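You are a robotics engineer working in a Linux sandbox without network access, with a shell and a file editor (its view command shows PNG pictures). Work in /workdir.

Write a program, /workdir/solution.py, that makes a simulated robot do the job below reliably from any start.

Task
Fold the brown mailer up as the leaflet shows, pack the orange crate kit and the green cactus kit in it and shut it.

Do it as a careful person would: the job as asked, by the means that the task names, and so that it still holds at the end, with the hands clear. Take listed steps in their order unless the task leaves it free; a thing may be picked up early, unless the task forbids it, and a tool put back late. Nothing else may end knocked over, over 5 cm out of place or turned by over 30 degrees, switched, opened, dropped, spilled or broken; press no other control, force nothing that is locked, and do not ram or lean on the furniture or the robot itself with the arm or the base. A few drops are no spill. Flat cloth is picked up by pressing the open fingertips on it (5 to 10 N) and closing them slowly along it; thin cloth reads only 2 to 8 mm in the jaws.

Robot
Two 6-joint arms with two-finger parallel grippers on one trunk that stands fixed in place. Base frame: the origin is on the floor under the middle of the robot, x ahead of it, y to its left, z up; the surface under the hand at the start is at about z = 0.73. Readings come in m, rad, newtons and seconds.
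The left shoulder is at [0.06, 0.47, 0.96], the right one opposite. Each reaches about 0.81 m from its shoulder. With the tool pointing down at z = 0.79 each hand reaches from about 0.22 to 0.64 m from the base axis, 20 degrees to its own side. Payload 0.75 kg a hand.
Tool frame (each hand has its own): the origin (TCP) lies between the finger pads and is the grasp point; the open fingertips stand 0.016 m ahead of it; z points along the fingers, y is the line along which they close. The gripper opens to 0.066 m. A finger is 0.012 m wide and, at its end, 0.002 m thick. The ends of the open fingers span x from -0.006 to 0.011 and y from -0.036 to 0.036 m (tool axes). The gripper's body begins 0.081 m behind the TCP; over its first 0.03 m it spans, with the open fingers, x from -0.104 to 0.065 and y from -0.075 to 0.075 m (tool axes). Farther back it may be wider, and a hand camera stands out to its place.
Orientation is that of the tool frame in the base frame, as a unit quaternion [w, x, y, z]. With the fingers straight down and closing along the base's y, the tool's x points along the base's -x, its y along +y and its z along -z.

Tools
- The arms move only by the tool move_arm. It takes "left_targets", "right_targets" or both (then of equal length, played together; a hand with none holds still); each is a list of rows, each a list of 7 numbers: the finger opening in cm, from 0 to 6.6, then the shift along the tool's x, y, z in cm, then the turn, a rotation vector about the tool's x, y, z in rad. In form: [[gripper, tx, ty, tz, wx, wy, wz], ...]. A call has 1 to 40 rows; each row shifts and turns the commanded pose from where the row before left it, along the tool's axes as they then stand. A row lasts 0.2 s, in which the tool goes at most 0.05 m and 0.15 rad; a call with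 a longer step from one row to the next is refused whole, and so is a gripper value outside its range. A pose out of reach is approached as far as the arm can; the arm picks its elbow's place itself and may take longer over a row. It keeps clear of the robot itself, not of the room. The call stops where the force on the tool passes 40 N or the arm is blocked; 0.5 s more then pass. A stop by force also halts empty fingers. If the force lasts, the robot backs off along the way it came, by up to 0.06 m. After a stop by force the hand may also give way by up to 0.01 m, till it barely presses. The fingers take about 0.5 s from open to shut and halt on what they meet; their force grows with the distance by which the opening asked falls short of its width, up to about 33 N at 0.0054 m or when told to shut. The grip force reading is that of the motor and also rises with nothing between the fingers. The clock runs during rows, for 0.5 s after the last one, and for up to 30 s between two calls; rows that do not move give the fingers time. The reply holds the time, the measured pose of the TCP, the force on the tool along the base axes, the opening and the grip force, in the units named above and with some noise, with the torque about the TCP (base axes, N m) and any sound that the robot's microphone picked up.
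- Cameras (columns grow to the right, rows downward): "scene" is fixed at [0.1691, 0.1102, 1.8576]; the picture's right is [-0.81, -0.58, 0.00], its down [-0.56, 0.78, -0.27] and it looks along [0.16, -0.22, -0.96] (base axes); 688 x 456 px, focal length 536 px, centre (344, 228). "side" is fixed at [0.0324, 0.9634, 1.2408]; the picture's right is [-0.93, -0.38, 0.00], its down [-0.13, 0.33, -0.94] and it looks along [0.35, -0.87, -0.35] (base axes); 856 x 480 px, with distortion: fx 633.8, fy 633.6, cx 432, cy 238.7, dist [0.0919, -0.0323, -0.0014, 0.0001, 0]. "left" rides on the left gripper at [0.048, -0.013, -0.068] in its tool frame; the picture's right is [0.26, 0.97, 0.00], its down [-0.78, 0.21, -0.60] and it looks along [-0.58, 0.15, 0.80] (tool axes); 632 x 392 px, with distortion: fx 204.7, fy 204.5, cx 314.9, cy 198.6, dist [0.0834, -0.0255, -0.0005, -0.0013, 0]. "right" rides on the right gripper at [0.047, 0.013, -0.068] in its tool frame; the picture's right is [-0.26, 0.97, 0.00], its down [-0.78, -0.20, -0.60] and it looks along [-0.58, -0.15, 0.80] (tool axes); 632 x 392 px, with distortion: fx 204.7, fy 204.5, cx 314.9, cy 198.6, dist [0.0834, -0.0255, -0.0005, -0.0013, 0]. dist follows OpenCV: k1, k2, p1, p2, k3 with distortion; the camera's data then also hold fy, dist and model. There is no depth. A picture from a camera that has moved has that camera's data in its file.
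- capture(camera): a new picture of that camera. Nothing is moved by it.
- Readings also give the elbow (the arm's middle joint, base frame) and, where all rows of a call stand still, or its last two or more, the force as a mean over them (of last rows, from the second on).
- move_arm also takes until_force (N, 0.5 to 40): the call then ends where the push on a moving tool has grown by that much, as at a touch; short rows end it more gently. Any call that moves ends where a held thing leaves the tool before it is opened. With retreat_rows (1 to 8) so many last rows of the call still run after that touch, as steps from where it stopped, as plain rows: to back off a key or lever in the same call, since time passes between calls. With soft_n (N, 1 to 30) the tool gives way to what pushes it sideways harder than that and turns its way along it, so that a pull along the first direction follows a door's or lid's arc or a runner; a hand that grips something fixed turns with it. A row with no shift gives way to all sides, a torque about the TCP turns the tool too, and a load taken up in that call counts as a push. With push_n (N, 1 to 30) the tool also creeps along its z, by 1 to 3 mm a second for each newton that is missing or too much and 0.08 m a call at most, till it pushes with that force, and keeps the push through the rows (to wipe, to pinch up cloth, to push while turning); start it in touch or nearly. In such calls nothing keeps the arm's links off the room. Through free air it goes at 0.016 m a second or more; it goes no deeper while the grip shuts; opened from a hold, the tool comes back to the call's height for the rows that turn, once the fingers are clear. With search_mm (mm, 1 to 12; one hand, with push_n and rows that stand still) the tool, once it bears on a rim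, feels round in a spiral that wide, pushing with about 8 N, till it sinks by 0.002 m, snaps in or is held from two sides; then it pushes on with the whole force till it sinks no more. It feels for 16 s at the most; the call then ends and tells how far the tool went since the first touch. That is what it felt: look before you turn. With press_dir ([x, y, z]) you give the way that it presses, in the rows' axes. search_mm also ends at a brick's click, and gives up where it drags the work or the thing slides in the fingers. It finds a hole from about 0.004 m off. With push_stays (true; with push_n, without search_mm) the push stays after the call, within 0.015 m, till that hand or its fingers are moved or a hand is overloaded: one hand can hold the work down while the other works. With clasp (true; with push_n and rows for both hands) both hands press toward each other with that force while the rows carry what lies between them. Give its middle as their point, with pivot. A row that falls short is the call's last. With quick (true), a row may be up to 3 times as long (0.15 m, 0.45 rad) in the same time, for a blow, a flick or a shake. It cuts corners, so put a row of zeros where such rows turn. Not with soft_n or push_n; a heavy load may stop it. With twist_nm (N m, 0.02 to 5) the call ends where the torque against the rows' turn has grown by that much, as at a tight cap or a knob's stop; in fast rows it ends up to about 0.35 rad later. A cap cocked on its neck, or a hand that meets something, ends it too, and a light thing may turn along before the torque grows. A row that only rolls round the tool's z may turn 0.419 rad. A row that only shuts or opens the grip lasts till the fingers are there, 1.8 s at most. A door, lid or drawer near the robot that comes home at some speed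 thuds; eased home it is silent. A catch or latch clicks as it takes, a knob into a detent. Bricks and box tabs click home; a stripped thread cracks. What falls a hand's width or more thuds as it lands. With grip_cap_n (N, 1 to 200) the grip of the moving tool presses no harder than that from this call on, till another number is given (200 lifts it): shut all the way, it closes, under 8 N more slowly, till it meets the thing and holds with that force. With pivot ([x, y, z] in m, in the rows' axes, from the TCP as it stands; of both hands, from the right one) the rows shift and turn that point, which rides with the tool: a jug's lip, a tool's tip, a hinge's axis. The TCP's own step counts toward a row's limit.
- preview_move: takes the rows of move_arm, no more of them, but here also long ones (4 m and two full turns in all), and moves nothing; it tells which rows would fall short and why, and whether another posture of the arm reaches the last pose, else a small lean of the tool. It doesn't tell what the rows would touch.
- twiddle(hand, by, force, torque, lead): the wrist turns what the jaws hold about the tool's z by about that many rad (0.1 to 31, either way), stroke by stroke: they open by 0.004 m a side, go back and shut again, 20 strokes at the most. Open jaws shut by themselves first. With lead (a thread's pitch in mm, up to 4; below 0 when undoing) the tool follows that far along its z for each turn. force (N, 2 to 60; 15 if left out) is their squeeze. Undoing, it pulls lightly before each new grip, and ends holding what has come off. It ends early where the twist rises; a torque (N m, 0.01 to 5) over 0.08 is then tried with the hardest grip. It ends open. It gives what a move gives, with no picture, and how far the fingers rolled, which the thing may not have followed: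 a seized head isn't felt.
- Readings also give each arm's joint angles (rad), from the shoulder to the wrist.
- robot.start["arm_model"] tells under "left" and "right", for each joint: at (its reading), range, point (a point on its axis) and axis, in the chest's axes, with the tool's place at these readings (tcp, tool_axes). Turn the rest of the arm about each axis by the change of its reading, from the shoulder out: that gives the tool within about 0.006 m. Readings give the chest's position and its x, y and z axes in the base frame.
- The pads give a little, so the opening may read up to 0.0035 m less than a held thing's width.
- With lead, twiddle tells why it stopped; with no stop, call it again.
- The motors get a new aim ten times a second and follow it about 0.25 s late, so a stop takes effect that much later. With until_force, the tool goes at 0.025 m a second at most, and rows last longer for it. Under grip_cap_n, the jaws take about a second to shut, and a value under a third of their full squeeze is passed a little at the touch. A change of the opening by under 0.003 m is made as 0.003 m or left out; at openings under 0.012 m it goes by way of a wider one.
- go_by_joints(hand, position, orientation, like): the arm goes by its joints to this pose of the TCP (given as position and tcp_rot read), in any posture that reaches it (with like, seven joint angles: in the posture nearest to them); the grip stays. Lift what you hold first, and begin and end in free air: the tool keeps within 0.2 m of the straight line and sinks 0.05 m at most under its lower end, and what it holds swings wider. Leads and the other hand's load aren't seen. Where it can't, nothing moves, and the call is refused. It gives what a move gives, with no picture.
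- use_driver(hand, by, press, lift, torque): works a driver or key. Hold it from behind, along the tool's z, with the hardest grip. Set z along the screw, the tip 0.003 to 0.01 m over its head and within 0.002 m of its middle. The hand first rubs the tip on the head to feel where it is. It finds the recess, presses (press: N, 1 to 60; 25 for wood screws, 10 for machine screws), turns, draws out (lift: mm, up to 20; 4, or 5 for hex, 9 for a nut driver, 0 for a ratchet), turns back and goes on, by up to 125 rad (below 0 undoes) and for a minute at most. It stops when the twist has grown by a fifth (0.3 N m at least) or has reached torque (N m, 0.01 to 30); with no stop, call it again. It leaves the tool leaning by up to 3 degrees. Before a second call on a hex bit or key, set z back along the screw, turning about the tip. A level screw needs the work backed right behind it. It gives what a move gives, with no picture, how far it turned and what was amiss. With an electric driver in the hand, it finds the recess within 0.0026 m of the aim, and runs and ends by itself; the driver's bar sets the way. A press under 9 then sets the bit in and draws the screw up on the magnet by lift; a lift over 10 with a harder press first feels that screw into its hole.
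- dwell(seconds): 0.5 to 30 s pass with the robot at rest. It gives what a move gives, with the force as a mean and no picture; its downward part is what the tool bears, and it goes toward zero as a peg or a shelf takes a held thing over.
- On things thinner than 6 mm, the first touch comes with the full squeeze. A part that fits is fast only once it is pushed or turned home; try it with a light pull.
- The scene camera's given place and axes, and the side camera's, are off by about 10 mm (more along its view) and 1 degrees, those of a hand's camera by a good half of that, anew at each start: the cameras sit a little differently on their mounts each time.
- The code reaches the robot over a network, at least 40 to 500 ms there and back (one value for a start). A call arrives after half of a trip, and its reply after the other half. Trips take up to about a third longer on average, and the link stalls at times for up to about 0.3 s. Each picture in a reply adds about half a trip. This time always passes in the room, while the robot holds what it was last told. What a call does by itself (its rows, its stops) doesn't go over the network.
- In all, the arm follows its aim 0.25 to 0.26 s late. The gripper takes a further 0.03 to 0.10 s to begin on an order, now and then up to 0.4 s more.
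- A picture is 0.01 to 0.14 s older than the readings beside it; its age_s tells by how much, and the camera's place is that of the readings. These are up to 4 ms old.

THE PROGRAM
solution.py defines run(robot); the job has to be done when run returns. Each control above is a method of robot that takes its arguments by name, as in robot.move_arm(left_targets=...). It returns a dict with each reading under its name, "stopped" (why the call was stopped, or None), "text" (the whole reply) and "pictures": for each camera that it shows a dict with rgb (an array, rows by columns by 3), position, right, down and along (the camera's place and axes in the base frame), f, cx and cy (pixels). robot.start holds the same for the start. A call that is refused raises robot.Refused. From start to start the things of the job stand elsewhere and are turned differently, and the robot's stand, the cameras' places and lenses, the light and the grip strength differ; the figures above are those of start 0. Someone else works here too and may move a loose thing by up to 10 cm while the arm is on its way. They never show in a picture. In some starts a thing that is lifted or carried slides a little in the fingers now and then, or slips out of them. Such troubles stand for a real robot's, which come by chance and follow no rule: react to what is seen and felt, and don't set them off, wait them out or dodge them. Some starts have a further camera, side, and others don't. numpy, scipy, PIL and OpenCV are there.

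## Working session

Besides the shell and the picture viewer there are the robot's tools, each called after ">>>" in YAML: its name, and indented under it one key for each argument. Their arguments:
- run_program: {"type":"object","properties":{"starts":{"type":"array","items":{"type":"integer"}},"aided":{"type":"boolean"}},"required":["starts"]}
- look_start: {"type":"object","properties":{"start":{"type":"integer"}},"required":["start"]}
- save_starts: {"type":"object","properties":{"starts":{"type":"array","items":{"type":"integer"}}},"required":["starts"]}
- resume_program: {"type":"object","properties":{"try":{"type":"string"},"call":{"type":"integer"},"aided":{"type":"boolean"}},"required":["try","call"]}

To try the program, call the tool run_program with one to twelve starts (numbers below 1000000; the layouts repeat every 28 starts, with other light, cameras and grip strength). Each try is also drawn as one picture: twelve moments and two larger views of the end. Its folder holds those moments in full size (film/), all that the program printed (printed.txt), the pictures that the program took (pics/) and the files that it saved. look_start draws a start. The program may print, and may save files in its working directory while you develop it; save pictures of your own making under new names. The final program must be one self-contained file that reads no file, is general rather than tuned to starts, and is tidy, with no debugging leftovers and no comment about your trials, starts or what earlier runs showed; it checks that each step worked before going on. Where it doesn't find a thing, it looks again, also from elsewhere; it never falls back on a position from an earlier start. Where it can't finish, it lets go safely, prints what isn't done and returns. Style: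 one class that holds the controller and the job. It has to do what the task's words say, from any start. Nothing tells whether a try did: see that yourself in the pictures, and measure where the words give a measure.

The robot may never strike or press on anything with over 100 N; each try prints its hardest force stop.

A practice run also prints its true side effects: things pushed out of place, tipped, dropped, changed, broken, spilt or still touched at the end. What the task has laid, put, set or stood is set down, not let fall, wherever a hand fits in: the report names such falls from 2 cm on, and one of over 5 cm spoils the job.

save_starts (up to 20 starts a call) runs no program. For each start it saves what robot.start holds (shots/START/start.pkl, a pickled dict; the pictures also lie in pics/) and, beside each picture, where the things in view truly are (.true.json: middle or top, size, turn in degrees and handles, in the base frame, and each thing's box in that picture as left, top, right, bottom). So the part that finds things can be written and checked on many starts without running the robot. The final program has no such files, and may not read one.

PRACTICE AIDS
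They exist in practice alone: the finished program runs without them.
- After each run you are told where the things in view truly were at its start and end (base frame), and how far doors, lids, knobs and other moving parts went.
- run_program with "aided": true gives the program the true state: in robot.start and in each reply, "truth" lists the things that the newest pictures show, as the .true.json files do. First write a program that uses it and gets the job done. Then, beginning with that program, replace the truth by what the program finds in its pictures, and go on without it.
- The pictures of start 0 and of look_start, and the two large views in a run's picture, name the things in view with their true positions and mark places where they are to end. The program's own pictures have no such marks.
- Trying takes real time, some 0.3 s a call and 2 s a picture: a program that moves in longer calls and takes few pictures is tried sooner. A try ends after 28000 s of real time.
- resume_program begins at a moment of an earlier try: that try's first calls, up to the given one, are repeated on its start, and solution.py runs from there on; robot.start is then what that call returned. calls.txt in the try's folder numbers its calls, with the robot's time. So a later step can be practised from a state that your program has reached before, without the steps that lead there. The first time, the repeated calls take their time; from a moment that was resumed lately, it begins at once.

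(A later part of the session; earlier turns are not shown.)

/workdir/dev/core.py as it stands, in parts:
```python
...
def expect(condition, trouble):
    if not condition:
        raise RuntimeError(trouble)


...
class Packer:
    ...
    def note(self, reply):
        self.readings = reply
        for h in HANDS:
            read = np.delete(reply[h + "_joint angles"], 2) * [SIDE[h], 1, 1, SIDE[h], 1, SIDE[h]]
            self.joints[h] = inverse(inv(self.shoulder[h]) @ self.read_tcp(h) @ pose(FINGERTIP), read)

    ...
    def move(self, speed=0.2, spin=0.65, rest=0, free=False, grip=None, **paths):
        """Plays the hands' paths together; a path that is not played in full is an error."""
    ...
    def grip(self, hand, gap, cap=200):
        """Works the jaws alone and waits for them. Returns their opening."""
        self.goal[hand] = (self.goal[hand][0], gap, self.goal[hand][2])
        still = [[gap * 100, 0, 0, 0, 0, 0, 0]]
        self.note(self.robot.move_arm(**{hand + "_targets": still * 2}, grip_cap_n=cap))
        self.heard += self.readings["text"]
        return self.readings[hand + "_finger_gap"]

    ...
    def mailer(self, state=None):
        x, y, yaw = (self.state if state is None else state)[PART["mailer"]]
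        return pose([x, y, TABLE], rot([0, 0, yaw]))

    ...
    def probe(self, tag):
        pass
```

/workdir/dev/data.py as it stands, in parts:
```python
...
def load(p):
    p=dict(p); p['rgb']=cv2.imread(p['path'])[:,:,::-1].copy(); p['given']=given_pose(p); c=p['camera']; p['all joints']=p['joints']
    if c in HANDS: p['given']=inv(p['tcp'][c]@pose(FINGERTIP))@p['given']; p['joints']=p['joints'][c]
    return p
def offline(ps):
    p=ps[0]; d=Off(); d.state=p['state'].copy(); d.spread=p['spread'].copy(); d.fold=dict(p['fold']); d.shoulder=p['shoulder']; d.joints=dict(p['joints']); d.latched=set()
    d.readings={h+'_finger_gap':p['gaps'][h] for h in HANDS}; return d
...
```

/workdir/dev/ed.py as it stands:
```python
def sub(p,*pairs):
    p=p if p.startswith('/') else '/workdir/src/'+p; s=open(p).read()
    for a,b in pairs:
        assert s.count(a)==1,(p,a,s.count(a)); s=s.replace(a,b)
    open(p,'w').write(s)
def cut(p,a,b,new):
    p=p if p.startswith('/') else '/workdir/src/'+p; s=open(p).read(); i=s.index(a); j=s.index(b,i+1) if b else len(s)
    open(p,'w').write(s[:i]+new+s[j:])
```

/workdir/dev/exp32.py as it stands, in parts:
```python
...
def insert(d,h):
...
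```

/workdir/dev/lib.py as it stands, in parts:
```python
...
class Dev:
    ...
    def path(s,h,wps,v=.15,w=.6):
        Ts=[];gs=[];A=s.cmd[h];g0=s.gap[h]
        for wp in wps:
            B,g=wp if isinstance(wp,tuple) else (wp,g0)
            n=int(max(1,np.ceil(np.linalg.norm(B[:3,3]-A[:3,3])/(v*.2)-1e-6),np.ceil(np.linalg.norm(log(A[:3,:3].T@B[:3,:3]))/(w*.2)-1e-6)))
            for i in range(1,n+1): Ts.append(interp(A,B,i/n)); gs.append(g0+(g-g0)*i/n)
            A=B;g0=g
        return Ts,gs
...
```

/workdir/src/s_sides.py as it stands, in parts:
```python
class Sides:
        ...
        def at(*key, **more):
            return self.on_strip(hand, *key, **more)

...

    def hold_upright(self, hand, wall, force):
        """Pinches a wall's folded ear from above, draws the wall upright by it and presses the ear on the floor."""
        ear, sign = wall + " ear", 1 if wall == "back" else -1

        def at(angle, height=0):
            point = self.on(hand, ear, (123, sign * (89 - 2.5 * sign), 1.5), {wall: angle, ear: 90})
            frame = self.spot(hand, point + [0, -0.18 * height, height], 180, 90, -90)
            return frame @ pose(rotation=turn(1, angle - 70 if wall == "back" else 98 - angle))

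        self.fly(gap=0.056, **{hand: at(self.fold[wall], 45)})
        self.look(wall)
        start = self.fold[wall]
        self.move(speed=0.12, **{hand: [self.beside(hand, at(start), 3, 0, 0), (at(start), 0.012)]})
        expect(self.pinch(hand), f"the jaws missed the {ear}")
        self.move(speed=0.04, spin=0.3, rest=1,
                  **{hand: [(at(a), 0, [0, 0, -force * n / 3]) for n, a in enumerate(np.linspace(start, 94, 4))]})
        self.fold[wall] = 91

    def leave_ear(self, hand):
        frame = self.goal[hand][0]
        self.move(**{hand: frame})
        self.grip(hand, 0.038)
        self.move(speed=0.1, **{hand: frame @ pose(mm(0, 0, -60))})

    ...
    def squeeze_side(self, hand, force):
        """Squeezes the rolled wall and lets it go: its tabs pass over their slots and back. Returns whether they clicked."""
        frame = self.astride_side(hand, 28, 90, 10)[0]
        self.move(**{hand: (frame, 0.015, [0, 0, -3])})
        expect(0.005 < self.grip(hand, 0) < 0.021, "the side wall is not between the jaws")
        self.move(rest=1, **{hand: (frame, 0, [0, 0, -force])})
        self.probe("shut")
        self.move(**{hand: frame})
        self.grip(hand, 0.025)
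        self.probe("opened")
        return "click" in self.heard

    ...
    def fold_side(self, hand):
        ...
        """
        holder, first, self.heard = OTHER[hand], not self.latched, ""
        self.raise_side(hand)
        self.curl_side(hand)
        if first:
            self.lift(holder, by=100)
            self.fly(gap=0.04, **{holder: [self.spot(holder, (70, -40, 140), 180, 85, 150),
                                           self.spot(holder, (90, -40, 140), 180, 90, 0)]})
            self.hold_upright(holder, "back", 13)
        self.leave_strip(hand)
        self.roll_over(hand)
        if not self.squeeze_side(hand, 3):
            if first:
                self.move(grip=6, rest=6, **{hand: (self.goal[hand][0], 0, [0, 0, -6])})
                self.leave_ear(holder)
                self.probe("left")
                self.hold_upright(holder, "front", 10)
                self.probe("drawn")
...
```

```bash
cd /workdir; cat src/p_blank.py src/q_kits.py src/v_lid.py
```

```text
VIEWS = [((120, 0, 170), 180, 90, 45), ((150, 40, 60), 180, 90, 0), ((130, 90, 70), 180, 85, -55),
         ((110, 30, 75), 205, 58, 50), ((140, 30, 60), 180, 85, 130), ((120, 30, 85), 95, 62, 40)]


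def centred(yaw):
    """The flat blank, turned to this yaw, midway between the robot and the leaflet."""
    outline = np.vstack([corners(name) for name in PANELS]) @ rot([0, 0, yaw]).T
    return pose([0.421, WORK[1, 3], TABLE] - (outline.min(0) + outline.max(0)) * [0.5, 0.5, 0], rot([0, 0, yaw]))


class Blank:
    def step_aside(self, *hands):
        """Clears the view from above; the hands' own cameras then look across the table."""
        self.fly(gap=OPEN, rest=1, **{h: self.spot(h, (400, -30, 200), 180, 85, 0, WORK) for h in hands})

    def find_mailer(self):
        """Searches the whole table for the flat blank."""
        self.step_aside(*HANDS)
        scene = self.capture("scene")
        score, *place = self.find_blank(scene, True)
        self.state[PART["mailer"]] = place
        self.doubt(0.03, 5)
        return self.measure_flat(scene) > 0.3

    def calibrate(self):
        """Learns how the arms and cameras differ from their readings, from views of the flat blank."""
        pictures = [self.capture("scene")]
        for view in VIEWS:
            self.fly(gap=OPEN, rest=2, **{h: self.spot(h, *view, WORK) for h in HANDS})
            pictures += [self.capture(h) for h in HANDS]
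        for hand in HANDS:
            self.measure_fingers([p for p in pictures if p["camera"] == hand])
        matched = {"scene": 0, "left": 0, "right": 0}
        for picture in pictures:
            guess = None if matched[picture["camera"]] else self.find_blank(picture, False)[1:]
            matched[picture["camera"]] += self.measure_flat(picture, guess) > 0.3
        self.probe(f"calibrated {matched}")
        return min(matched[h] for h in HANDS) >= 3

    def in_place(self):
        distance, angle = apart(self.mailer(), WORK)
        return distance < 0.015 and angle < rad(4)

    def place_blank(self):
        """Slides the flat blank to the middle with one hand, then turns it square under both."""
        for _ in range(8):
            yaw = self.state[PART["mailer"]][2]
            swing = np.clip(wrap(rad(-90) - yaw), -rad(50), rad(50))
            hub = apply(self.mailer(), mm(0, 55, 3))
            if self.in_place():
                return True
            if apart(self.mailer(), centred(yaw))[0] > 0.04:
                hand = min(HANDS, key=lambda h: norm(hub - self.shoulder[h][:3, 3]))
                self.press_blank({hand: hub}, [centred(yaw)])
            else:
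                arm = np.r_[0.075 * ray(90 - np.degrees(swing) / 2), 0]
                self.press_blank({h: hub - SIDE[h] * arm for h in HANDS},
                                 [between(self.mailer(), centred(yaw + share * swing), share) for share in (0.25, 0.5, 0.75, 1)])
        return self.in_place()

    def press_blank(self, points, places):
        """Presses on the flat blank at these points and takes it through these poses."""
        start, down = self.mailer(), np.array([0, 0, -14.0])
        frames = {h: pose(point, self.spot(h, point, 180, 68, 90, WORK)[:3, :3]) for h, point in points.items()}
        self.fly(gap=0, **{h: [raised(frames[h], 90), raised(frames[h], 45)] if h in frames
                           else self.spot(h, (260, 20, 150), 180, 75, 60, WORK) for h in HANDS})
        self.look()
        paths = {}
        for hand, frame in frames.items():
            point = apply(inv(start), frame[:3, 3])
            track = [pose(apply(place, point), frame[:3, :3]) for place in [self.mailer()] + places]
            pulls = [down - 0.4 * down[2] * (b - a)[:3, 3] / (norm((b - a)[:3, 3]) + 0.0005) for a, b in zip(track, track[1:])]
            paths[hand] = [track[0], (track[0], 0, down)], [(f, 0, p) for f, p in zip(track, pulls[:1] + pulls)]
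        self.move(speed=0.06, **{h: path[0] for h, path in paths.items()})
        self.move_in_step({h: path[1] for h, path in paths.items()})
        self.lift(*frames, by=70)
        self.state[PART["mailer"]] = *places[-1][:2, 3], np.arctan2(places[-1][1, 0], places[-1][0, 0])
        self.doubt(0.015, 6)
        self.look()

    def move_in_step(self, paths):
        """Plays equally long lists of key frames so that the hands pass their keys together."""
        rows = {h: [path[0]] for h, path in paths.items()}
        for i in range(1, len(next(iter(paths.values())))):
            count = int(max(apart(path[i - 1][0], path[i][0])[0] for path in paths.values()) / 0.016) + 1
            for hand, path in paths.items():
                rows[hand] += [(between(path[i - 1][0], path[i][0], (n + 1) / count), *path[i][1:]) for n in range(count)]
        self.move(**rows)
# A kit: its length, width and height (m), and its place across the box (mm).
KITS = {"orange": (0.085, 0.050, 0.017, 27), "green": (0.075, 0.045, 0.018, -29)}
PARKING = [(0.35, 0.29), (0.35, 0.41), (0.35, 0.47)]
RELAY = (0.36, 0.0)


def kit_grasp(tilt, roll=180):
    """The fingertips on a kit's long sides. A kit's frame lies under its middle, with y along it."""
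    return pose(mm(0, -0.2 * tilt, 7), facing(90, 90 - tilt, roll))


class Kits:
    def grasps(self, hand, kit, tilts=(13, -13, 25, -25, 35, -35)):
        """The ways in which a hand can take this kit, the least tilted first: the kit's frame and the grasp in it."""
        ways = [(kit @ pose(rotation=turn(2, half)), kit_grasp(tilt)) for tilt in tilts for half in (0, 180)]
        return [(k, g) for k, g in ways if self.at_ease(hand, k @ g) and self.at_ease(hand, raised(k @ g, 60))]

    def take(self, hand, name, kit, grasp):
        """Takes a kit from the table, after a last look from just above it."""
        self.fly(gap=OPEN, rest=1, **{hand: [raised(kit @ grasp, 110), raised(kit @ grasp, 45)]})
        seen = self.find_kit(name, hand, kit)
        expect(apart(seen, kit)[0] < 0.03 and apart(seen, kit)[1] < 0.4, f"the {name} kit has been moved")
        self.move(speed=0.08, rest=1, **{hand: [raised(seen @ grasp, 28), seen @ grasp]})
        self.grip(hand, 0, 14)
        expect(self.holds(hand, name), f"the jaws missed the {name} kit")
        self.move(speed=0.1, **{hand: raised(seen @ grasp, 25)})

    def holds(self, hand, name):
        return abs(self.readings[hand + "_finger_gap"] - KITS[name][1]) < 0.005

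    def set_down(self, hand, name, frame):
        """Lowers a kit straight onto its place and opens the jaws a little."""
        self.move(speed=0.08, rest=2, **{hand: raised(frame, -1)})
        expect(self.holds(hand, name), f"the {name} kit slipped out")
        self.grip(hand, KITS[name][1] + 0.007)

    def park(self, name):
        """Brings a kit to the left hand's side of the table, clear of the blank."""
        for _ in range(4):
            kit, other = self.locate_kit(name), self.kits.get(next(k for k in KITS if k != name))
            if kit[1, 3] > 0.26 and 0.3 < kit[0, 3] < 0.4 and self.grasps("left", kit, [13]):
                return True
            hand = next((h for h in HANDS if self.grasps(h, kit)), None)
            if hand is None:
                self.pull_near(name, kit)
                continue
            free = [p for p in PARKING if other is None or norm(other[:2, 3] - p) > 0.115]
            place = free[0] if hand == "left" else RELAY
            kit, grasp = self.grasps(hand, kit)[0]
            puts = [pose([*place, TABLE + 0.001], turn(2, yaw)) for yaw in (-90, -135, -45, 180, 0, 135, 45, 90)]
            put = next(p for p in puts if self.at_ease(hand, p @ grasp) and self.grasps("left", p, [13]))
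            self.take(hand, name, kit, grasp)
            self.fly(**{hand: [raised(self.goal[hand][0], 10), raised(put @ grasp, 35)]})
            self.set_down(hand, name, put @ grasp)
            self.lift(hand, by=90)
            self.kits[name] = put
            if hand == "right":
                self.step_aside(hand)
        return False

    def park_kits(self):
        self.step_aside(*HANDS)
        far = {name: norm((self.locate_kit(name) - self.shoulder["left"])[:2, 3]) for name in KITS}
        return all(self.park(name) for name in sorted(KITS, key=far.get))

    def pull_near(self, name, kit):
        """Draws a kit that is out of the jaws' reach nearer, under the fingertips."""
        hand = min(HANDS, key=lambda h: norm((kit - self.shoulder[h])[:2, 3]))
        way = (self.shoulder[hand] - kit)[:3, 3] * [1, 1, 0]
        heading = np.degrees(np.arctan2(-way[1], -way[0]))
        way = unit(way) * np.clip(norm(way) - 0.56, 0.04, 0.12)
        tops = [pose(kit[:3, 3] + [0, 0, KITS[name][2] + 0.003], facing(heading + aside, slope, 0))
                for slope in (72, 64, 56, 48) for aside in (0, 35 * SIDE[hand], -35 * SIDE[hand])]
        top = next((t for t in tops if all(self.at_ease(hand, f) for f in (t, shifted(t, way), raised(t, 90)))), None)
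        expect(top is not None, f"the {name} kit is out of reach")
        self.fly(gap=0.02, rest=1, **{hand: [raised(top, 90), raised(top, 40)]})
        top = shifted(top, (self.find_kit(name, hand, kit) - kit)[:3, 3])
        self.move(speed=0.06, **{hand: [top, (top, None, [0, 0, -7])]})
        self.slide(hand, way)
        self.lift(hand, by=90)

    def bring_box(self):
        """Pushes the finished tray by a side wall, should it no longer stand within both hands' easy reach."""
        way = PACKING_AT - self.state[PART["mailer"]][:2]
        if norm(way) > 0.025:
            hand = "right" if way[1] > 0 else "left"
            self.hold_rim(hand)
            self.drag(hand, PACKING_AT)
            self.leave_rim(hand)
            self.stand_by(hand)

    def pack(self, name):
        """Lays a kit on the floor of the box, lengthwise from front to back."""
        def put():
            return self.mailer() @ pose(mm(KITS[name][3], 5, 3)) @ grasp

        self.bring_box()
        expect(self.park(name), f"the {name} kit cannot be reached")
        ways = self.grasps("left", self.kits[name], [13])
        kit, grasp = min(ways, key=lambda way: apart(way[0], self.mailer())[1])
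        self.take("left", name, kit, grasp)
        self.fly(rest=1, left=[self.beside("left", put(), 190, -15, 30), self.beside("left", put(), 190, -40, 88)])
        expect(self.holds("left", name), f"the {name} kit slipped out")
        self.look()
        self.fly(left=self.beside("left", put(), 0, -22, 85))
        self.move(speed=0.08, left=put() @ pose(mm(0, 0, -55)))
        self.set_down("left", name, put())
        self.move(speed=0.1, left=[put() @ pose(mm(0, 0, -50)), self.beside("left", put(), 0, -35, 85)])
        self.fly(left=self.beside("left", put(), 170, -50, 110))
        self.stand_by("left")
        self.look()
        return self.packed(name)
class Lid:
    def hold_rim(self, hand):
        """Stands two fingertips on a finished side wall, in place of the other hand's."""
        if OTHER[hand] in self.on_rim:
            self.leave_rim(OTHER[hand])
            self.fly(**{OTHER[hand]: self.spot(OTHER[hand], (170, -40, 140), 180, 55, 120)})
        if hand in self.on_rim:
            return
        self.fly(gap=0.045, **{hand: [self.spot(hand, (170, -40, 140), 180, 55, 120),
                                      self.spot(hand, (111, -16, 102), 176, 50, 180)]})
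        self.look()
        rim = self.spot(hand, (86, -16, 67), 176, 50, 180)
        self.move(speed=0.06, **{hand: [self.beside(hand, rim, 2, 0, 8), rim, (rim, None, [0, 0, -17])]})
        self.on_rim.add(hand)

    def leave_rim(self, hand):
        rim = self.goal[hand][0]
        self.on_rim.discard(hand)
        self.move(speed=0.1, **{hand: [rim, self.beside(hand, rim, 45, -5, 40)]})

    def fold_wing(self, hand):
        """Folds a wing so far against the lid that it comes back square."""
        wing = own(hand, "wing")

        def at(x, ahead, gap):
            return self.nip(hand, "lid", (x, 186), 208, lift=ahead - gap / 2), gap / 1000

        self.hold_rim(OTHER[hand])
        if self.fold[wing] < 25:
            self.fly(gap=0.04, **{hand: self.spot(hand, (190, 20, 190), 180, 60, 20)})
            self.crease(hand, "wing", (113, 186), 245, 1, 85, 44)
        self.fly(gap=0.056, **{hand: at(150, 25, 56)[0]})
        self.look("lid", wing)
        expect(self.fold[wing] > 20, "the wing did not stay bent")
        ahead = 42 * np.sin(rad(min(self.fold[wing], 75))) - 6
        keys = [(100, max(ahead, 29), 56), (78, 40, 56), (58, 38, 56), (54, 36, 40), (44, 29, 32), (42, 18, 21)]
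        self.move(speed=0.12, **{hand: [at(145, ahead, 56), at(125, ahead, 56)]})
        self.move(speed=0.06, rest=2, **{hand: [at(*key) for key in keys + [(42, 6, 8)]]})
        self.move(speed=0.05, **{hand: [at(*key) for key in keys[:0:-1] + [(100, 42, 56), (140, 42, 56)]]})
        self.fold[wing] = 89
        self.stand_by(hand)
        self.look("lid", wing)
        return self.fold[wing] > 84

    def bend_tuck(self, hand):
        self.hold_rim(OTHER[hand])
        self.fly(gap=0.04, **{hand: self.spot(hand, (190, 20, 210), 180, 45, 90)})
        self.crease(hand, "tuck", (55, 258), 190, -1, 108, 58)
        self.stand_by(hand)
        self.look("lid", "tuck")
        return self.fold["tuck"] > 42

    def astride(self, hand, middle, lean, gap, force=(0, 0)):
        """A key frame with the jaws across the lid's hinge line; their middle and the force are given as (y, z)."""
        frame = self.spot(hand, (22, *middle), 90, 90 - lean, -90) @ pose(rotation=turn(1, -25))
        return frame, gap / 1000, self.toward(hand, [0, *force])

    def tuck_in(self, hand):
        """Cages the lid's front corner between the fingertips and swings it down until the tuck is behind the wall."""
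        start = 180 - self.fold["back"] - self.fold["lid"]

        def lean(slope):
            return np.interp(slope, [16, 35, 50, 80, 98], [18, 24, 20, 5, -4])

        def key(slope, along, ahead, gap, inward=0.0, forward=0.0):
            front = along * ray(180 - slope) + ahead * ray(270 - slope)
            force = forward * ray(270 - slope) - inward * unit(front)
            return self.astride(hand, HINGE + front + gap / 2 * ray(lean(slope)), lean(slope), gap, force)

        def caged(slope):
            ahead = 40 * np.cos(rad(90 - slope - lean(slope))) - 1.5
            radius = np.interp(slope, [14, 35], [103, 101])
            return key(slope, np.sqrt(radius ** 2 - ahead ** 2), ahead, 40, 2.5, np.interp(slope, [60, 80], [2.3, 1.3]))

        self.fly(gap=0.062, **{hand: [self.spot(hand, (160, 30, 240), 180, 50, 0), key(start, 162, 38, 62)[0]]})
        self.move(speed=0.06, **{hand: [key(start, 132, 41, 62), key(start, 112, 45, 62, 1.5),
                                        key(start, 94, 41, 62, 2.5), caged(start)]})
        self.fold["tuck"] = 118
        for slopes in np.array_split(np.linspace(start, 14, 10)[1:], 3):
            self.move(speed=0.06, **{hand: [caged(slope) for slope in slopes]})
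            self.fold["lid"] = 90 - slopes[-1]
            expect(self.lag(hand) < 0.02, "the lid does not swing down")
        self.move(speed=0.05, **{hand: [self.on_lid(hand, 14, 10, 52, 2), self.on_lid(hand, 12, 6, 66, 2)]})

    def on_lid(self, hand, slope, lean, gap, force):
        """A key frame with the rear fingertip on the lid."""
        rear = HINGE + 69 * ray(180 - slope) + 1.5 * ray(90 - slope)
        return self.astride(hand, rear - gap / 2 * ray(lean), lean, gap, (0, -force))

    def shut_lid(self, hand):
        holder = OTHER[hand]
        self.hold_rim(holder)
        self.tuck_in(hand)
        self.leave_rim(holder)
        self.move(speed=0.05, rest=2, **{hand: [self.on_lid(hand, 0, 3, 66, 4), self.on_lid(hand, 0, 3, 66, 10)]})
        self.lift(hand, by=80)
        self.stand_by(hand, holder)
        self.fold.update(lid=90, tuck=90)
        self.look("lid", "tuck")
        return self.fold["lid"] > 85
```

```bash
cd /workdir; ls runs/092_start133 | head -40; ls runs/092_start133/film; cat dev/looks.py dev/pics.py dev/data.py
```

```text
calls.txt
ck_11_440.2.pkl
film
film.png
log.pkl
log.txt
p000_scene.png
p001_left.png
p002_right.png
p003_scene.png
p004_left.png
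p005_right.png
p006_scene.png
p007_left.png
p008_right.png
p009_scene.png
p010_left.png
p011_right.png
p012_scene.png
p013_left.png
p014_right.png
p015_scene.png
p016_left.png
p017_right.png
pics
printed.txt
solution.py
00_437s.png
01_448s.png
02_448s.png
03_455s.png
04_458s.png
05_458s.png
06_476s.png
07_476s.png
08_500s.png
09_515s.png
10_515s.png
11_531s.png
"""python3 dev/looks.py run start look... : the pictures of these looks, one row each"""
import sys,pickle,glob,cv2,numpy as np
d=glob.glob(f'/workdir/runs/{int(sys.argv[1]):03d}_start{sys.argv[2]}')[0]; log,pics=pickle.load(open(d+'/log.pkl','rb')); rows=[]
for n in map(int,sys.argv[3:]):
    r=[cv2.imread(d+'/'+p['file']) for p in pics if p['look']==n and p['names'] is not None]
    r=[cv2.resize(i,(int(i.shape[1]*310/i.shape[0]),310),interpolation=cv2.INTER_AREA) for i in r]; r=np.hstack(r); rows.append(np.pad(r,((0,0),(0,max(0,1500-r.shape[1])),(0,0)))[:,:1500])
cv2.imwrite('/workdir/tmp/a.png',np.vstack(rows))
"""python3 dev/pics.py run start camera look... : one camera's pictures of these looks, 3 in a row (optionally cropped: CROP=x0,y0,x1,y1)"""
import sys,os,pickle,glob,cv2,numpy as np
d=glob.glob(f'/workdir/runs/{int(sys.argv[1]):03d}_start{sys.argv[2]}')[0]; log,pics=pickle.load(open(d+'/log.pkl','rb')); ims=[]
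for n in map(int,sys.argv[4:]):
    for p in pics:
        if p['look']==n and p['names'] is not None and p['camera'] in sys.argv[3]:
            i=cv2.imread(d+'/'+p['file'])
            if 'CROP' in os.environ: a,b,c,e=map(int,os.environ['CROP'].split(',')); i=i[b:e,a:c]
            i=cv2.resize(i,(440,int(i.shape[0]*440/i.shape[1])),interpolation=cv2.INTER_AREA if i.shape[1]>440 else cv2.INTER_CUBIC); cv2.putText(i,str(n),(5,20),0,.6,(0,0,255),2); ims.append(i)
H=max(i.shape[0] for i in ims); ims=[np.pad(i,((0,H-i.shape[0]),(0,0),(0,0))) for i in ims]
while len(ims)%3: ims.append(ims[0]*0)
cv2.imwrite('/workdir/tmp/a.png',np.vstack([np.hstack(ims[i:i+3]) for i in range(0,len(ims),3)]))
"""recorded looks, for work on the tracker"""
import sys; sys.path.insert(0,'/workdir/dev')
from run import *
class Off(Packer):
    def __init__(s): pass
def looks(run,start):
    d=glob.glob(f'/workdir/runs/{int(run):03d}_start{start}')[0]; log,pics=pickle.load(open(d+'/log.pkl','rb')); out={}
    for p in pics:
        p['path']=d+'/'+p['file']
        if p['names'] is not None and not(p['names'] and p['names'][0] in KITS): out.setdefault(p['look'],[]).append(p)
    return out,pics
def load(p):
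    p=dict(p); p['rgb']=cv2.imread(p['path'])[:,:,::-1].copy(); p['given']=given_pose(p); c=p['camera']; p['all joints']=p['joints']
    if c in HANDS: p['given']=inv(p['tcp'][c]@pose(FINGERTIP))@p['given']; p['joints']=p['joints'][c]
    return p
def offline(ps):
    p=ps[0]; d=Off(); d.state=p['state'].copy(); d.spread=p['spread'].copy(); d.fold=dict(p['fold']); d.shoulder=p['shoulder']; d.joints=dict(p['joints']); d.latched=set()
    d.readings={h+'_finger_gap':p['gaps'][h] for h in HANDS}; return d
def truth(ps):
    T={}
    for p in ps: T.update(p['truth'])
    m=T.get('brown mailer'); place=np.array([*m['centre'][:2],rad(m['yaw'])]) if m else None
    return place,{n:T[l]['now'] for n,l in LONG.items() if l in T}
def overlay(d,p,zoom=3,size=(700,460),centre=(0,.02,.04),both=True,cam=None):
    cam=inv(d.camera_pose(p)) if cam is None else cam; c=pixels(p,apply(cam@d.mailer(),np.array(centre)))
    M=np.array([[zoom,0,size[0]/2-zoom*c[0]],[0,zoom,size[1]/2-zoom*c[1]]]); im=cv2.warpAffine(p['rgb'][:,:,::-1].copy(),M,size,flags=cv2.INTER_CUBIC); raw=im.copy()
    for n,F in panel_frames(d.fold).items():
        for z,col in((.003,(0,255,0)),(0,(255,0,0)))[:1+both]:
            o=corners(n,z); o=np.vstack([np.linspace(a,b,int(norm(a-b)/.006)+2) for a,b in zip(o,np.roll(o,-1,0))])
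            X=apply(cam@d.mailer()@F,o)
            for u in pixels(p,X[X[:,2]>.01])@M[:,:2].T+M[:,2]:
                if 0<=u[0]<size[0] and 0<=u[1]<size[1]: cv2.circle(im,(int(u[0]*8),int(u[1]*8)),8,col,-1,cv2.LINE_AA,3)
    return raw,im
```

View /workdir/runs/092_start133/film.png

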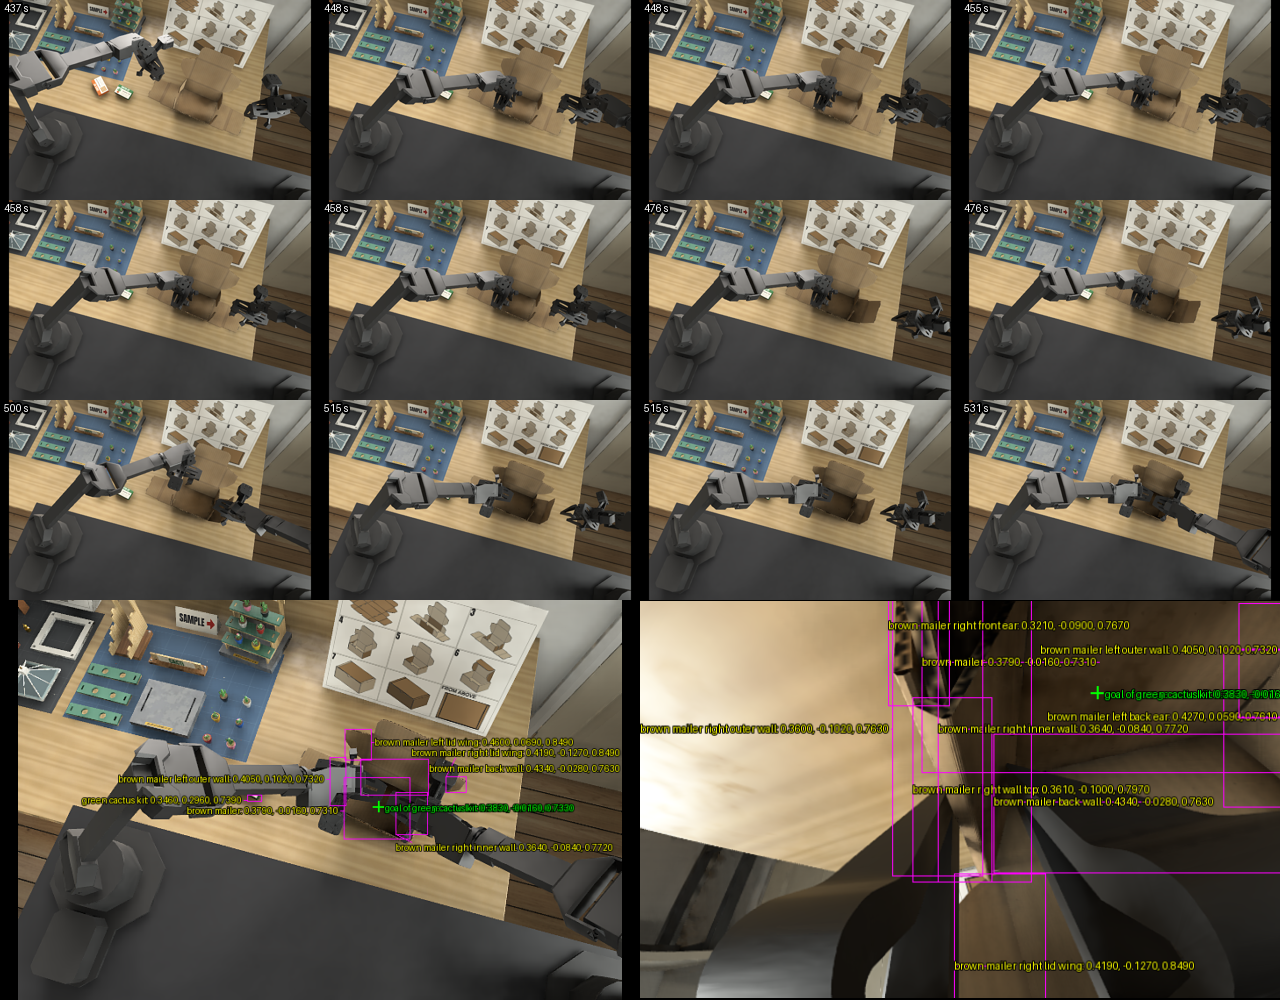

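```bash
cd /workdir; cat > tmp/e.py <<'E'
import sys; sys.path.insert(0,'dev')
from ed import *
sub('s_sides.py',
('''    def hold_upright(self, hand, wall, force):
        """Pinches a wall's folded ear from above, draws the wall upright by it and presses the ear on the floor."""
''','''    def hold_upright(self, hand, wall, force):
        """Pinches a wall's folded ear from above, draws the wall upright by it and presses the ear on the floor.

        Without a force it eases the wall back instead, to where friction keeps it.
        """
'''),
('''        self.fold[wall] = 91
''','''        self.fold[wall] = 91
        if not force:
            self.move(speed=0.02, spin=0.15, rest=1, **{hand: at(85)})
            self.fold[wall] = 83
'''),
('''[0, 0, -force * n / 3]) for n''','''[0, 0, -max(force, 4) * n / 3]) for n'''),
('''            self.hold_upright(holder, "back", 13)
''','''            self.hold_upright(holder, "front", 0)
            self.leave_ear(holder)
            self.probe("front")
            self.hold_upright(holder, "back", 13)
'''),
('expect(0.005 < self.grip(hand, 0) < 0.021,','expect(0.005 < self.grip(hand, 0) < 0.03,'))
E
python3 tmp/e.py; dev/DRY 21 5 11 2>&1 | tail -15
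```

```text
== 21: 10 fold the left ears 38s
144 fold_side:1301>roll_over:1256 r 3 HANDS 17 cmd 24
145 fold_side:1302>squeeze_side:1263 r 1 HANDS 20 cmd 27
146 fold_side:1302>squeeze_side:1265 r 1 HANDS 20 cmd 27
147 fold_side:1302>squeeze_side:1267 r 1 HANDS 20 cmd 26
148 fold_side:1304 r 1 HANDS 20 cmd 29
149 fold_side:1305>leave_ear:1223 l 2 HANDS 20 cmd 22
150 fold_side:1305>leave_ear:1225 l 3 HANDS 20 cmd 22 
152 fold_side:1307>hold_upright:1212 l 3 HANDS 20 cmd 22
153 fold_side:1307>hold_upright:1214 l 7 HANDS 20 cmd 22
154 fold_side:1309>squeeze_side:1263 r 1 HANDS 20 cmd 24
155 fold_side:1309>squeeze_side:1265 r 1 HANDS 20 cmd 26
156 fold_side:1309>squeeze_side:1267 r 1 HANDS 20 cmd 23
157 fold_side:1310 r 3 HANDS 20 cmd 23 
== 21: 11 fold the right side wall 97s
```

>>> resume_program:
  try: "085_start133"
  call: 270
  aided: true

```text
start 133: the program ran to its end; ended at 463 s after 19 calls; force stops 1, the hardest at 40 N; side effects: mailer is still touched; picture: runs/093_start133/film.png
truly, at the start (base frame, m): brown mailer middle [0.297, -0.045, 0.731], turned -93.0 degrees; orange crate kit middle [0.491, 0.193, 0.738], turned -96.0 degrees; brown mailer inside top [0.301, -0.046, 0.733], turned -93.0 degrees; green cactus kit middle [0.346, 0.296, 0.739], turned -103.0 degrees; brown mailer left inner wall middle [0.308, 0.143, 0.731], turned to 0.0 degrees (shut 90.0, open 0.0); brown mailer left wall top middle [0.306, 0.109, 0.731], turned to 0.0 degrees (shut 90.0, open 0.0); brown mailer left outer wall middle [0.304, 0.074, 0.731], turned to -0.0 degrees (shut 90.0, open 0.0); pink-potted cactus middle [0.43, 0.365, 0.753], turned -81.0 degrees; brown mailer left back ear middle [0.39, 0.059, 0.731], turned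 to 0.0 degrees (shut 90.0, open 0.0); blue-potted cactus middle [0.49, 0.365, 0.745], turned -63.0 degrees; brown mailer left lid wing middle [0.477, 0.044, 0.731], turned to 0.0 degrees (shut 90.0, open 0.0); brown mailer left front ear middle [0.217, 0.07, 0.731], turned to -0.0 degrees (shut 90.0, open 0.0); red-potted cactus middle [0.43, 0.425, 0.745], turned -90.0 degrees; brown mailer front wall middle [0.209, -0.04, 0.731], turned to 0.0 degrees (shut 90.0, open 0.0); white-potted cactus middle [0.55, 0.365, 0.749], turned -45.0 degrees; brown mailer right outer wall middle [0.29, -0.165, 0.731], turned to -0.0 degrees (shut 90.0, open 0.0)
truly, at the end (base frame, m): brown mailer middle [0.376, -0.033, 0.731], turned -100.0 degrees; orange crate kit middle [0.345, 0.414, 0.738], turned 45.0 degrees; brown mailer inside top [0.38, -0.033, 0.733], turned -100.0 degrees; green cactus kit middle [0.346, 0.296, 0.739], turned -103.0 degrees; brown mailer right inner wall middle [0.343, -0.219, 0.732], turned to 0.0 degrees (shut 90.0, open 0.0); brown mailer right wall top middle [0.349, -0.185, 0.732], turned to -0.0 degrees (shut 90.0, open 0.0); brown mailer front wall middle [0.312, -0.021, 0.761], turned to 73.3 degrees (shut 90.0, open 0.0); brown mailer left front ear middle [0.351, 0.064, 0.767], turned to 77.3 degrees (shut 90.0, open 0.0); brown mailer right outer wall middle [0.355, -0.151, 0.732], turned to 0.1 degrees (shut 90.0, open 0.0); brown mailer back wall middle [0.446, -0.045, 0.76], turned to 63.6 degrees (shut 90.0, open 0.0); brown mailer left back ear middle [0.439, 0.047, 0.769], turned to 78.8 degrees (shut 90.0, open 0.0); brown mailer left outer wall middle [0.398, 0.085, 0.732], turned to 0.1 degrees (shut 90.0, open 0.0); brown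 mailer right back ear middle [0.408, -0.13, 0.769], turned to 78.0 degrees (shut 90.0, open 0.0); brown mailer right front ear middle [0.319, -0.115, 0.767], turned to 74.8 degrees (shut 90.0, open 0.0); brown mailer left wall top middle [0.404, 0.12, 0.732], turned to -0.1 degrees (shut 90.0, open 0.0); brown mailer lid middle [0.49, -0.053, 0.834], turned to -7.2 degrees (shut 90.0, open 0.0)
truly, parts that move: brown mailer left inner wall turns from 90 (shut) to 0 (open) degrees: 0 at the start, 0 to 0 on the way, -0 at the end; brown mailer left wall top turns from 90 (shut) to 0 (open) degrees: 0 at the start, -0.1 to 0 on the way, -0.1 at the end; brown mailer left outer wall turns from 90 (shut) to 0 (open) degrees: -0 at the start, -0 to 0.4 on the way, 0.1 at the end; brown mailer left back ear turns from 90 (shut) to 0 (open) degrees: 0 at the start, 0 to 79.2 on the way, 78.8 at the end; brown mailer left lid wing turns from 90 (shut) to 0 (open) degrees: 0 at the start, 0 to 0.3 on the way, 0.3 at the end; brown mailer left front ear turns from 90 (shut) to 0 (open) degrees: -0 at the start, -0 to 77.6 on the way, 77.3 at the end; brown mailer front wall turns from 90 (shut) to 0 (open) degrees: 0 at the start, 0 to 73.3 on the way, 73.3 at the end; brown mailer right outer wall turns from 90 (shut) to 0 (open) degrees: -0 at the start, -0 to 0.4 on the way, 0.1 at the end
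```

```bash
cd /workdir; dev/LG 93 133 'lfe|lbe|rw|L' | tail -20; tail -8 runs/093_start133/calls.txt | cut -c1-250; python3 - <<'E'
import pickle,numpy as np
for r in ('092','093'):
    log,p=pickle.load(open(f'/workdir/runs/{r}_start133/log.pkl','rb'))
    for l in log[1:14]: print(r,round(l['clock'],1),np.round(l['left_ft_force'],0),np.round(l['right_ft_force'],0),np.round(l['right_position'],3),l['stopped'] and l['stopped'][:50])
E
```

```text
resumed /workdir/runs/085_start133/ck_11_438.9.pkl 438.9
== 11 fold the right side wall (call 271, 440s, real cpu 0s)
277 look33 hold_floor>hold | 370,-40,-100 F=73 B=64 rfe=75 rbe=78
283 look34 hold_floor>drag | 380,-30,-100 F=73 B=64 rfe=75 rbe=78
287 look35 raise_side>pry | 380,-30,-100 F=73 B=64 rfe=75 rbe=78
   STOPPED raise_side>pry:753 stopped in row 3 (right hand): the force on the tool passed its limit at 40 N (the reading
GAVE UP stopped in row 3 (right hand): the force on the tool passed its limit at 40 N (the readings are from after the stop); the commanded pose is no
282 455.5 s capture
283 456.1 s capture
284 457.6 s move_arm
285 457.9 s capture
286 458.5 s capture
287 459.1 s capture
288 461.2 s move_arm
289 463.0 s move_arm
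092 440.2 [ 2. -2. -4.] [ 1. -1. -3.] [ 0.334 -0.231  0.909] None
092 441.9 [ 3. -1. -3.] [-5. -4.  0.] [ 0.34  -0.23   0.867] None
092 446.5 [-6.  9.  1.] [-2. -4.  2.] [ 0.341 -0.229  0.867] None
092 447.8 [-6.  9.  3.] [-3. -3.  1.] [ 0.341 -0.228  0.867] None
092 451.6 [-3.  5. 20.] [-2. -3.  1.] [ 0.341 -0.228  0.867] None
092 453.3 [-6.  2. 20.] [-2. -2.  1.] [ 0.341 -0.228  0.867] None
092 454.4 [  8. -10.  11.] [-3. -1.  2.] [ 0.341 -0.228  0.867] None
092 457.3 [ 8. -8. 11.] [-4. -1.  3.] [ 0.351 -0.224  0.779] None
092 460.9 [ 7. -8. 11.] [-11. -13.  17.] [ 0.351 -0.225  0.753] None
092 462.4 [ 3. 10. 16.] [ -5. -17.  12.] [ 0.353 -0.217  0.753] None
092 464.7 [ 1.  9. 16.] [ -0. -10.  -1.] [ 0.354 -0.204  0.793] None
092 466.1 [-3.  4. 16.] [ 6.  4. -5.] [ 0.352 -0.218  0.816] None
092 468.3 [-1.  3. 16.] [-2.  1.  5.] [ 0.343 -0.276  0.744] None
093 440.2 [ 2. -2. -4.] [ 1. -1. -3.] [ 0.334 -0.231  0.909] None
093 441.9 [ 3. -1. -3.] [-5. -4.  0.] [ 0.34  -0.23   0.867] None
093 446.5 [-6.  9.  1.] [-2. -4.  2.] [ 0.341 -0.229  0.867] None
093 447.7 [-6.  9.  3.] [-3. -3.  1.] [ 0.341 -0.228  0.867] None
093 451.6 [-3.  5. 19.] [-1. -2.  1.] [ 0.341 -0.228  0.867] None
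093 453.3 [-7.  3. 21.] [-2. -3.  2.] [ 0.341 -0.228  0.867] None
093 454.6 [ 8. -9. 11.] [-3. -2.  1.] [ 0.341 -0.228  0.867] None
093 457.6 [ 6. -7. 11.] [-0.  2.  3.] [ 0.349 -0.224  0.779] None
093 461.2 [ 5. -7. 11.] [-12. -13.  16.] [ 0.349 -0.226  0.753] None
093 463.0 [0. 0. 2.] [-0.  0.  2.] [ 0.35  -0.223  0.753] stopped in row 3 (right hand): the force on the to
```

```bash
cd /workdir; python3 - <<'E'
import sys; sys.path.insert(0,'dev')
from data import *
for r in ('092','093'):
    log,p=pickle.load(open(f'/workdir/runs/{r}_start133/log.pkl','rb'))
    d=offline(p[-1:]); d.heard=''
    for l in log[8:12]:
        d.note(l); T=inv(d.mailer())@d.tip('right'); a=T[:3,1]*np.sign(T[2,1]); print(r,l['clock'],((T[:3,3]-a*.033)*1000).round(1),np.round(l['right_ft_force']))
E
```

```text
092 457.3 [230.5  -8.4  26. ] [-4. -1.  3.]
092 460.9 [230.8  -8.5   0.1] [-11. -13.  17.]
092 462.4 [222.9  -7.4   0.2] [ -5. -17.  12.]
092 464.7 [209.7  -7.4  40.1] [ -0. -10.  -1.]
093 457.6 [224.   -2.2  26.2] [-0.  2.  3.]
093 461.2 [225.3  -3.2   0.2] [-12. -13.  16.]
093 463.0 [222.3  -2.8   0.1] [-0.  0.  2.]
```

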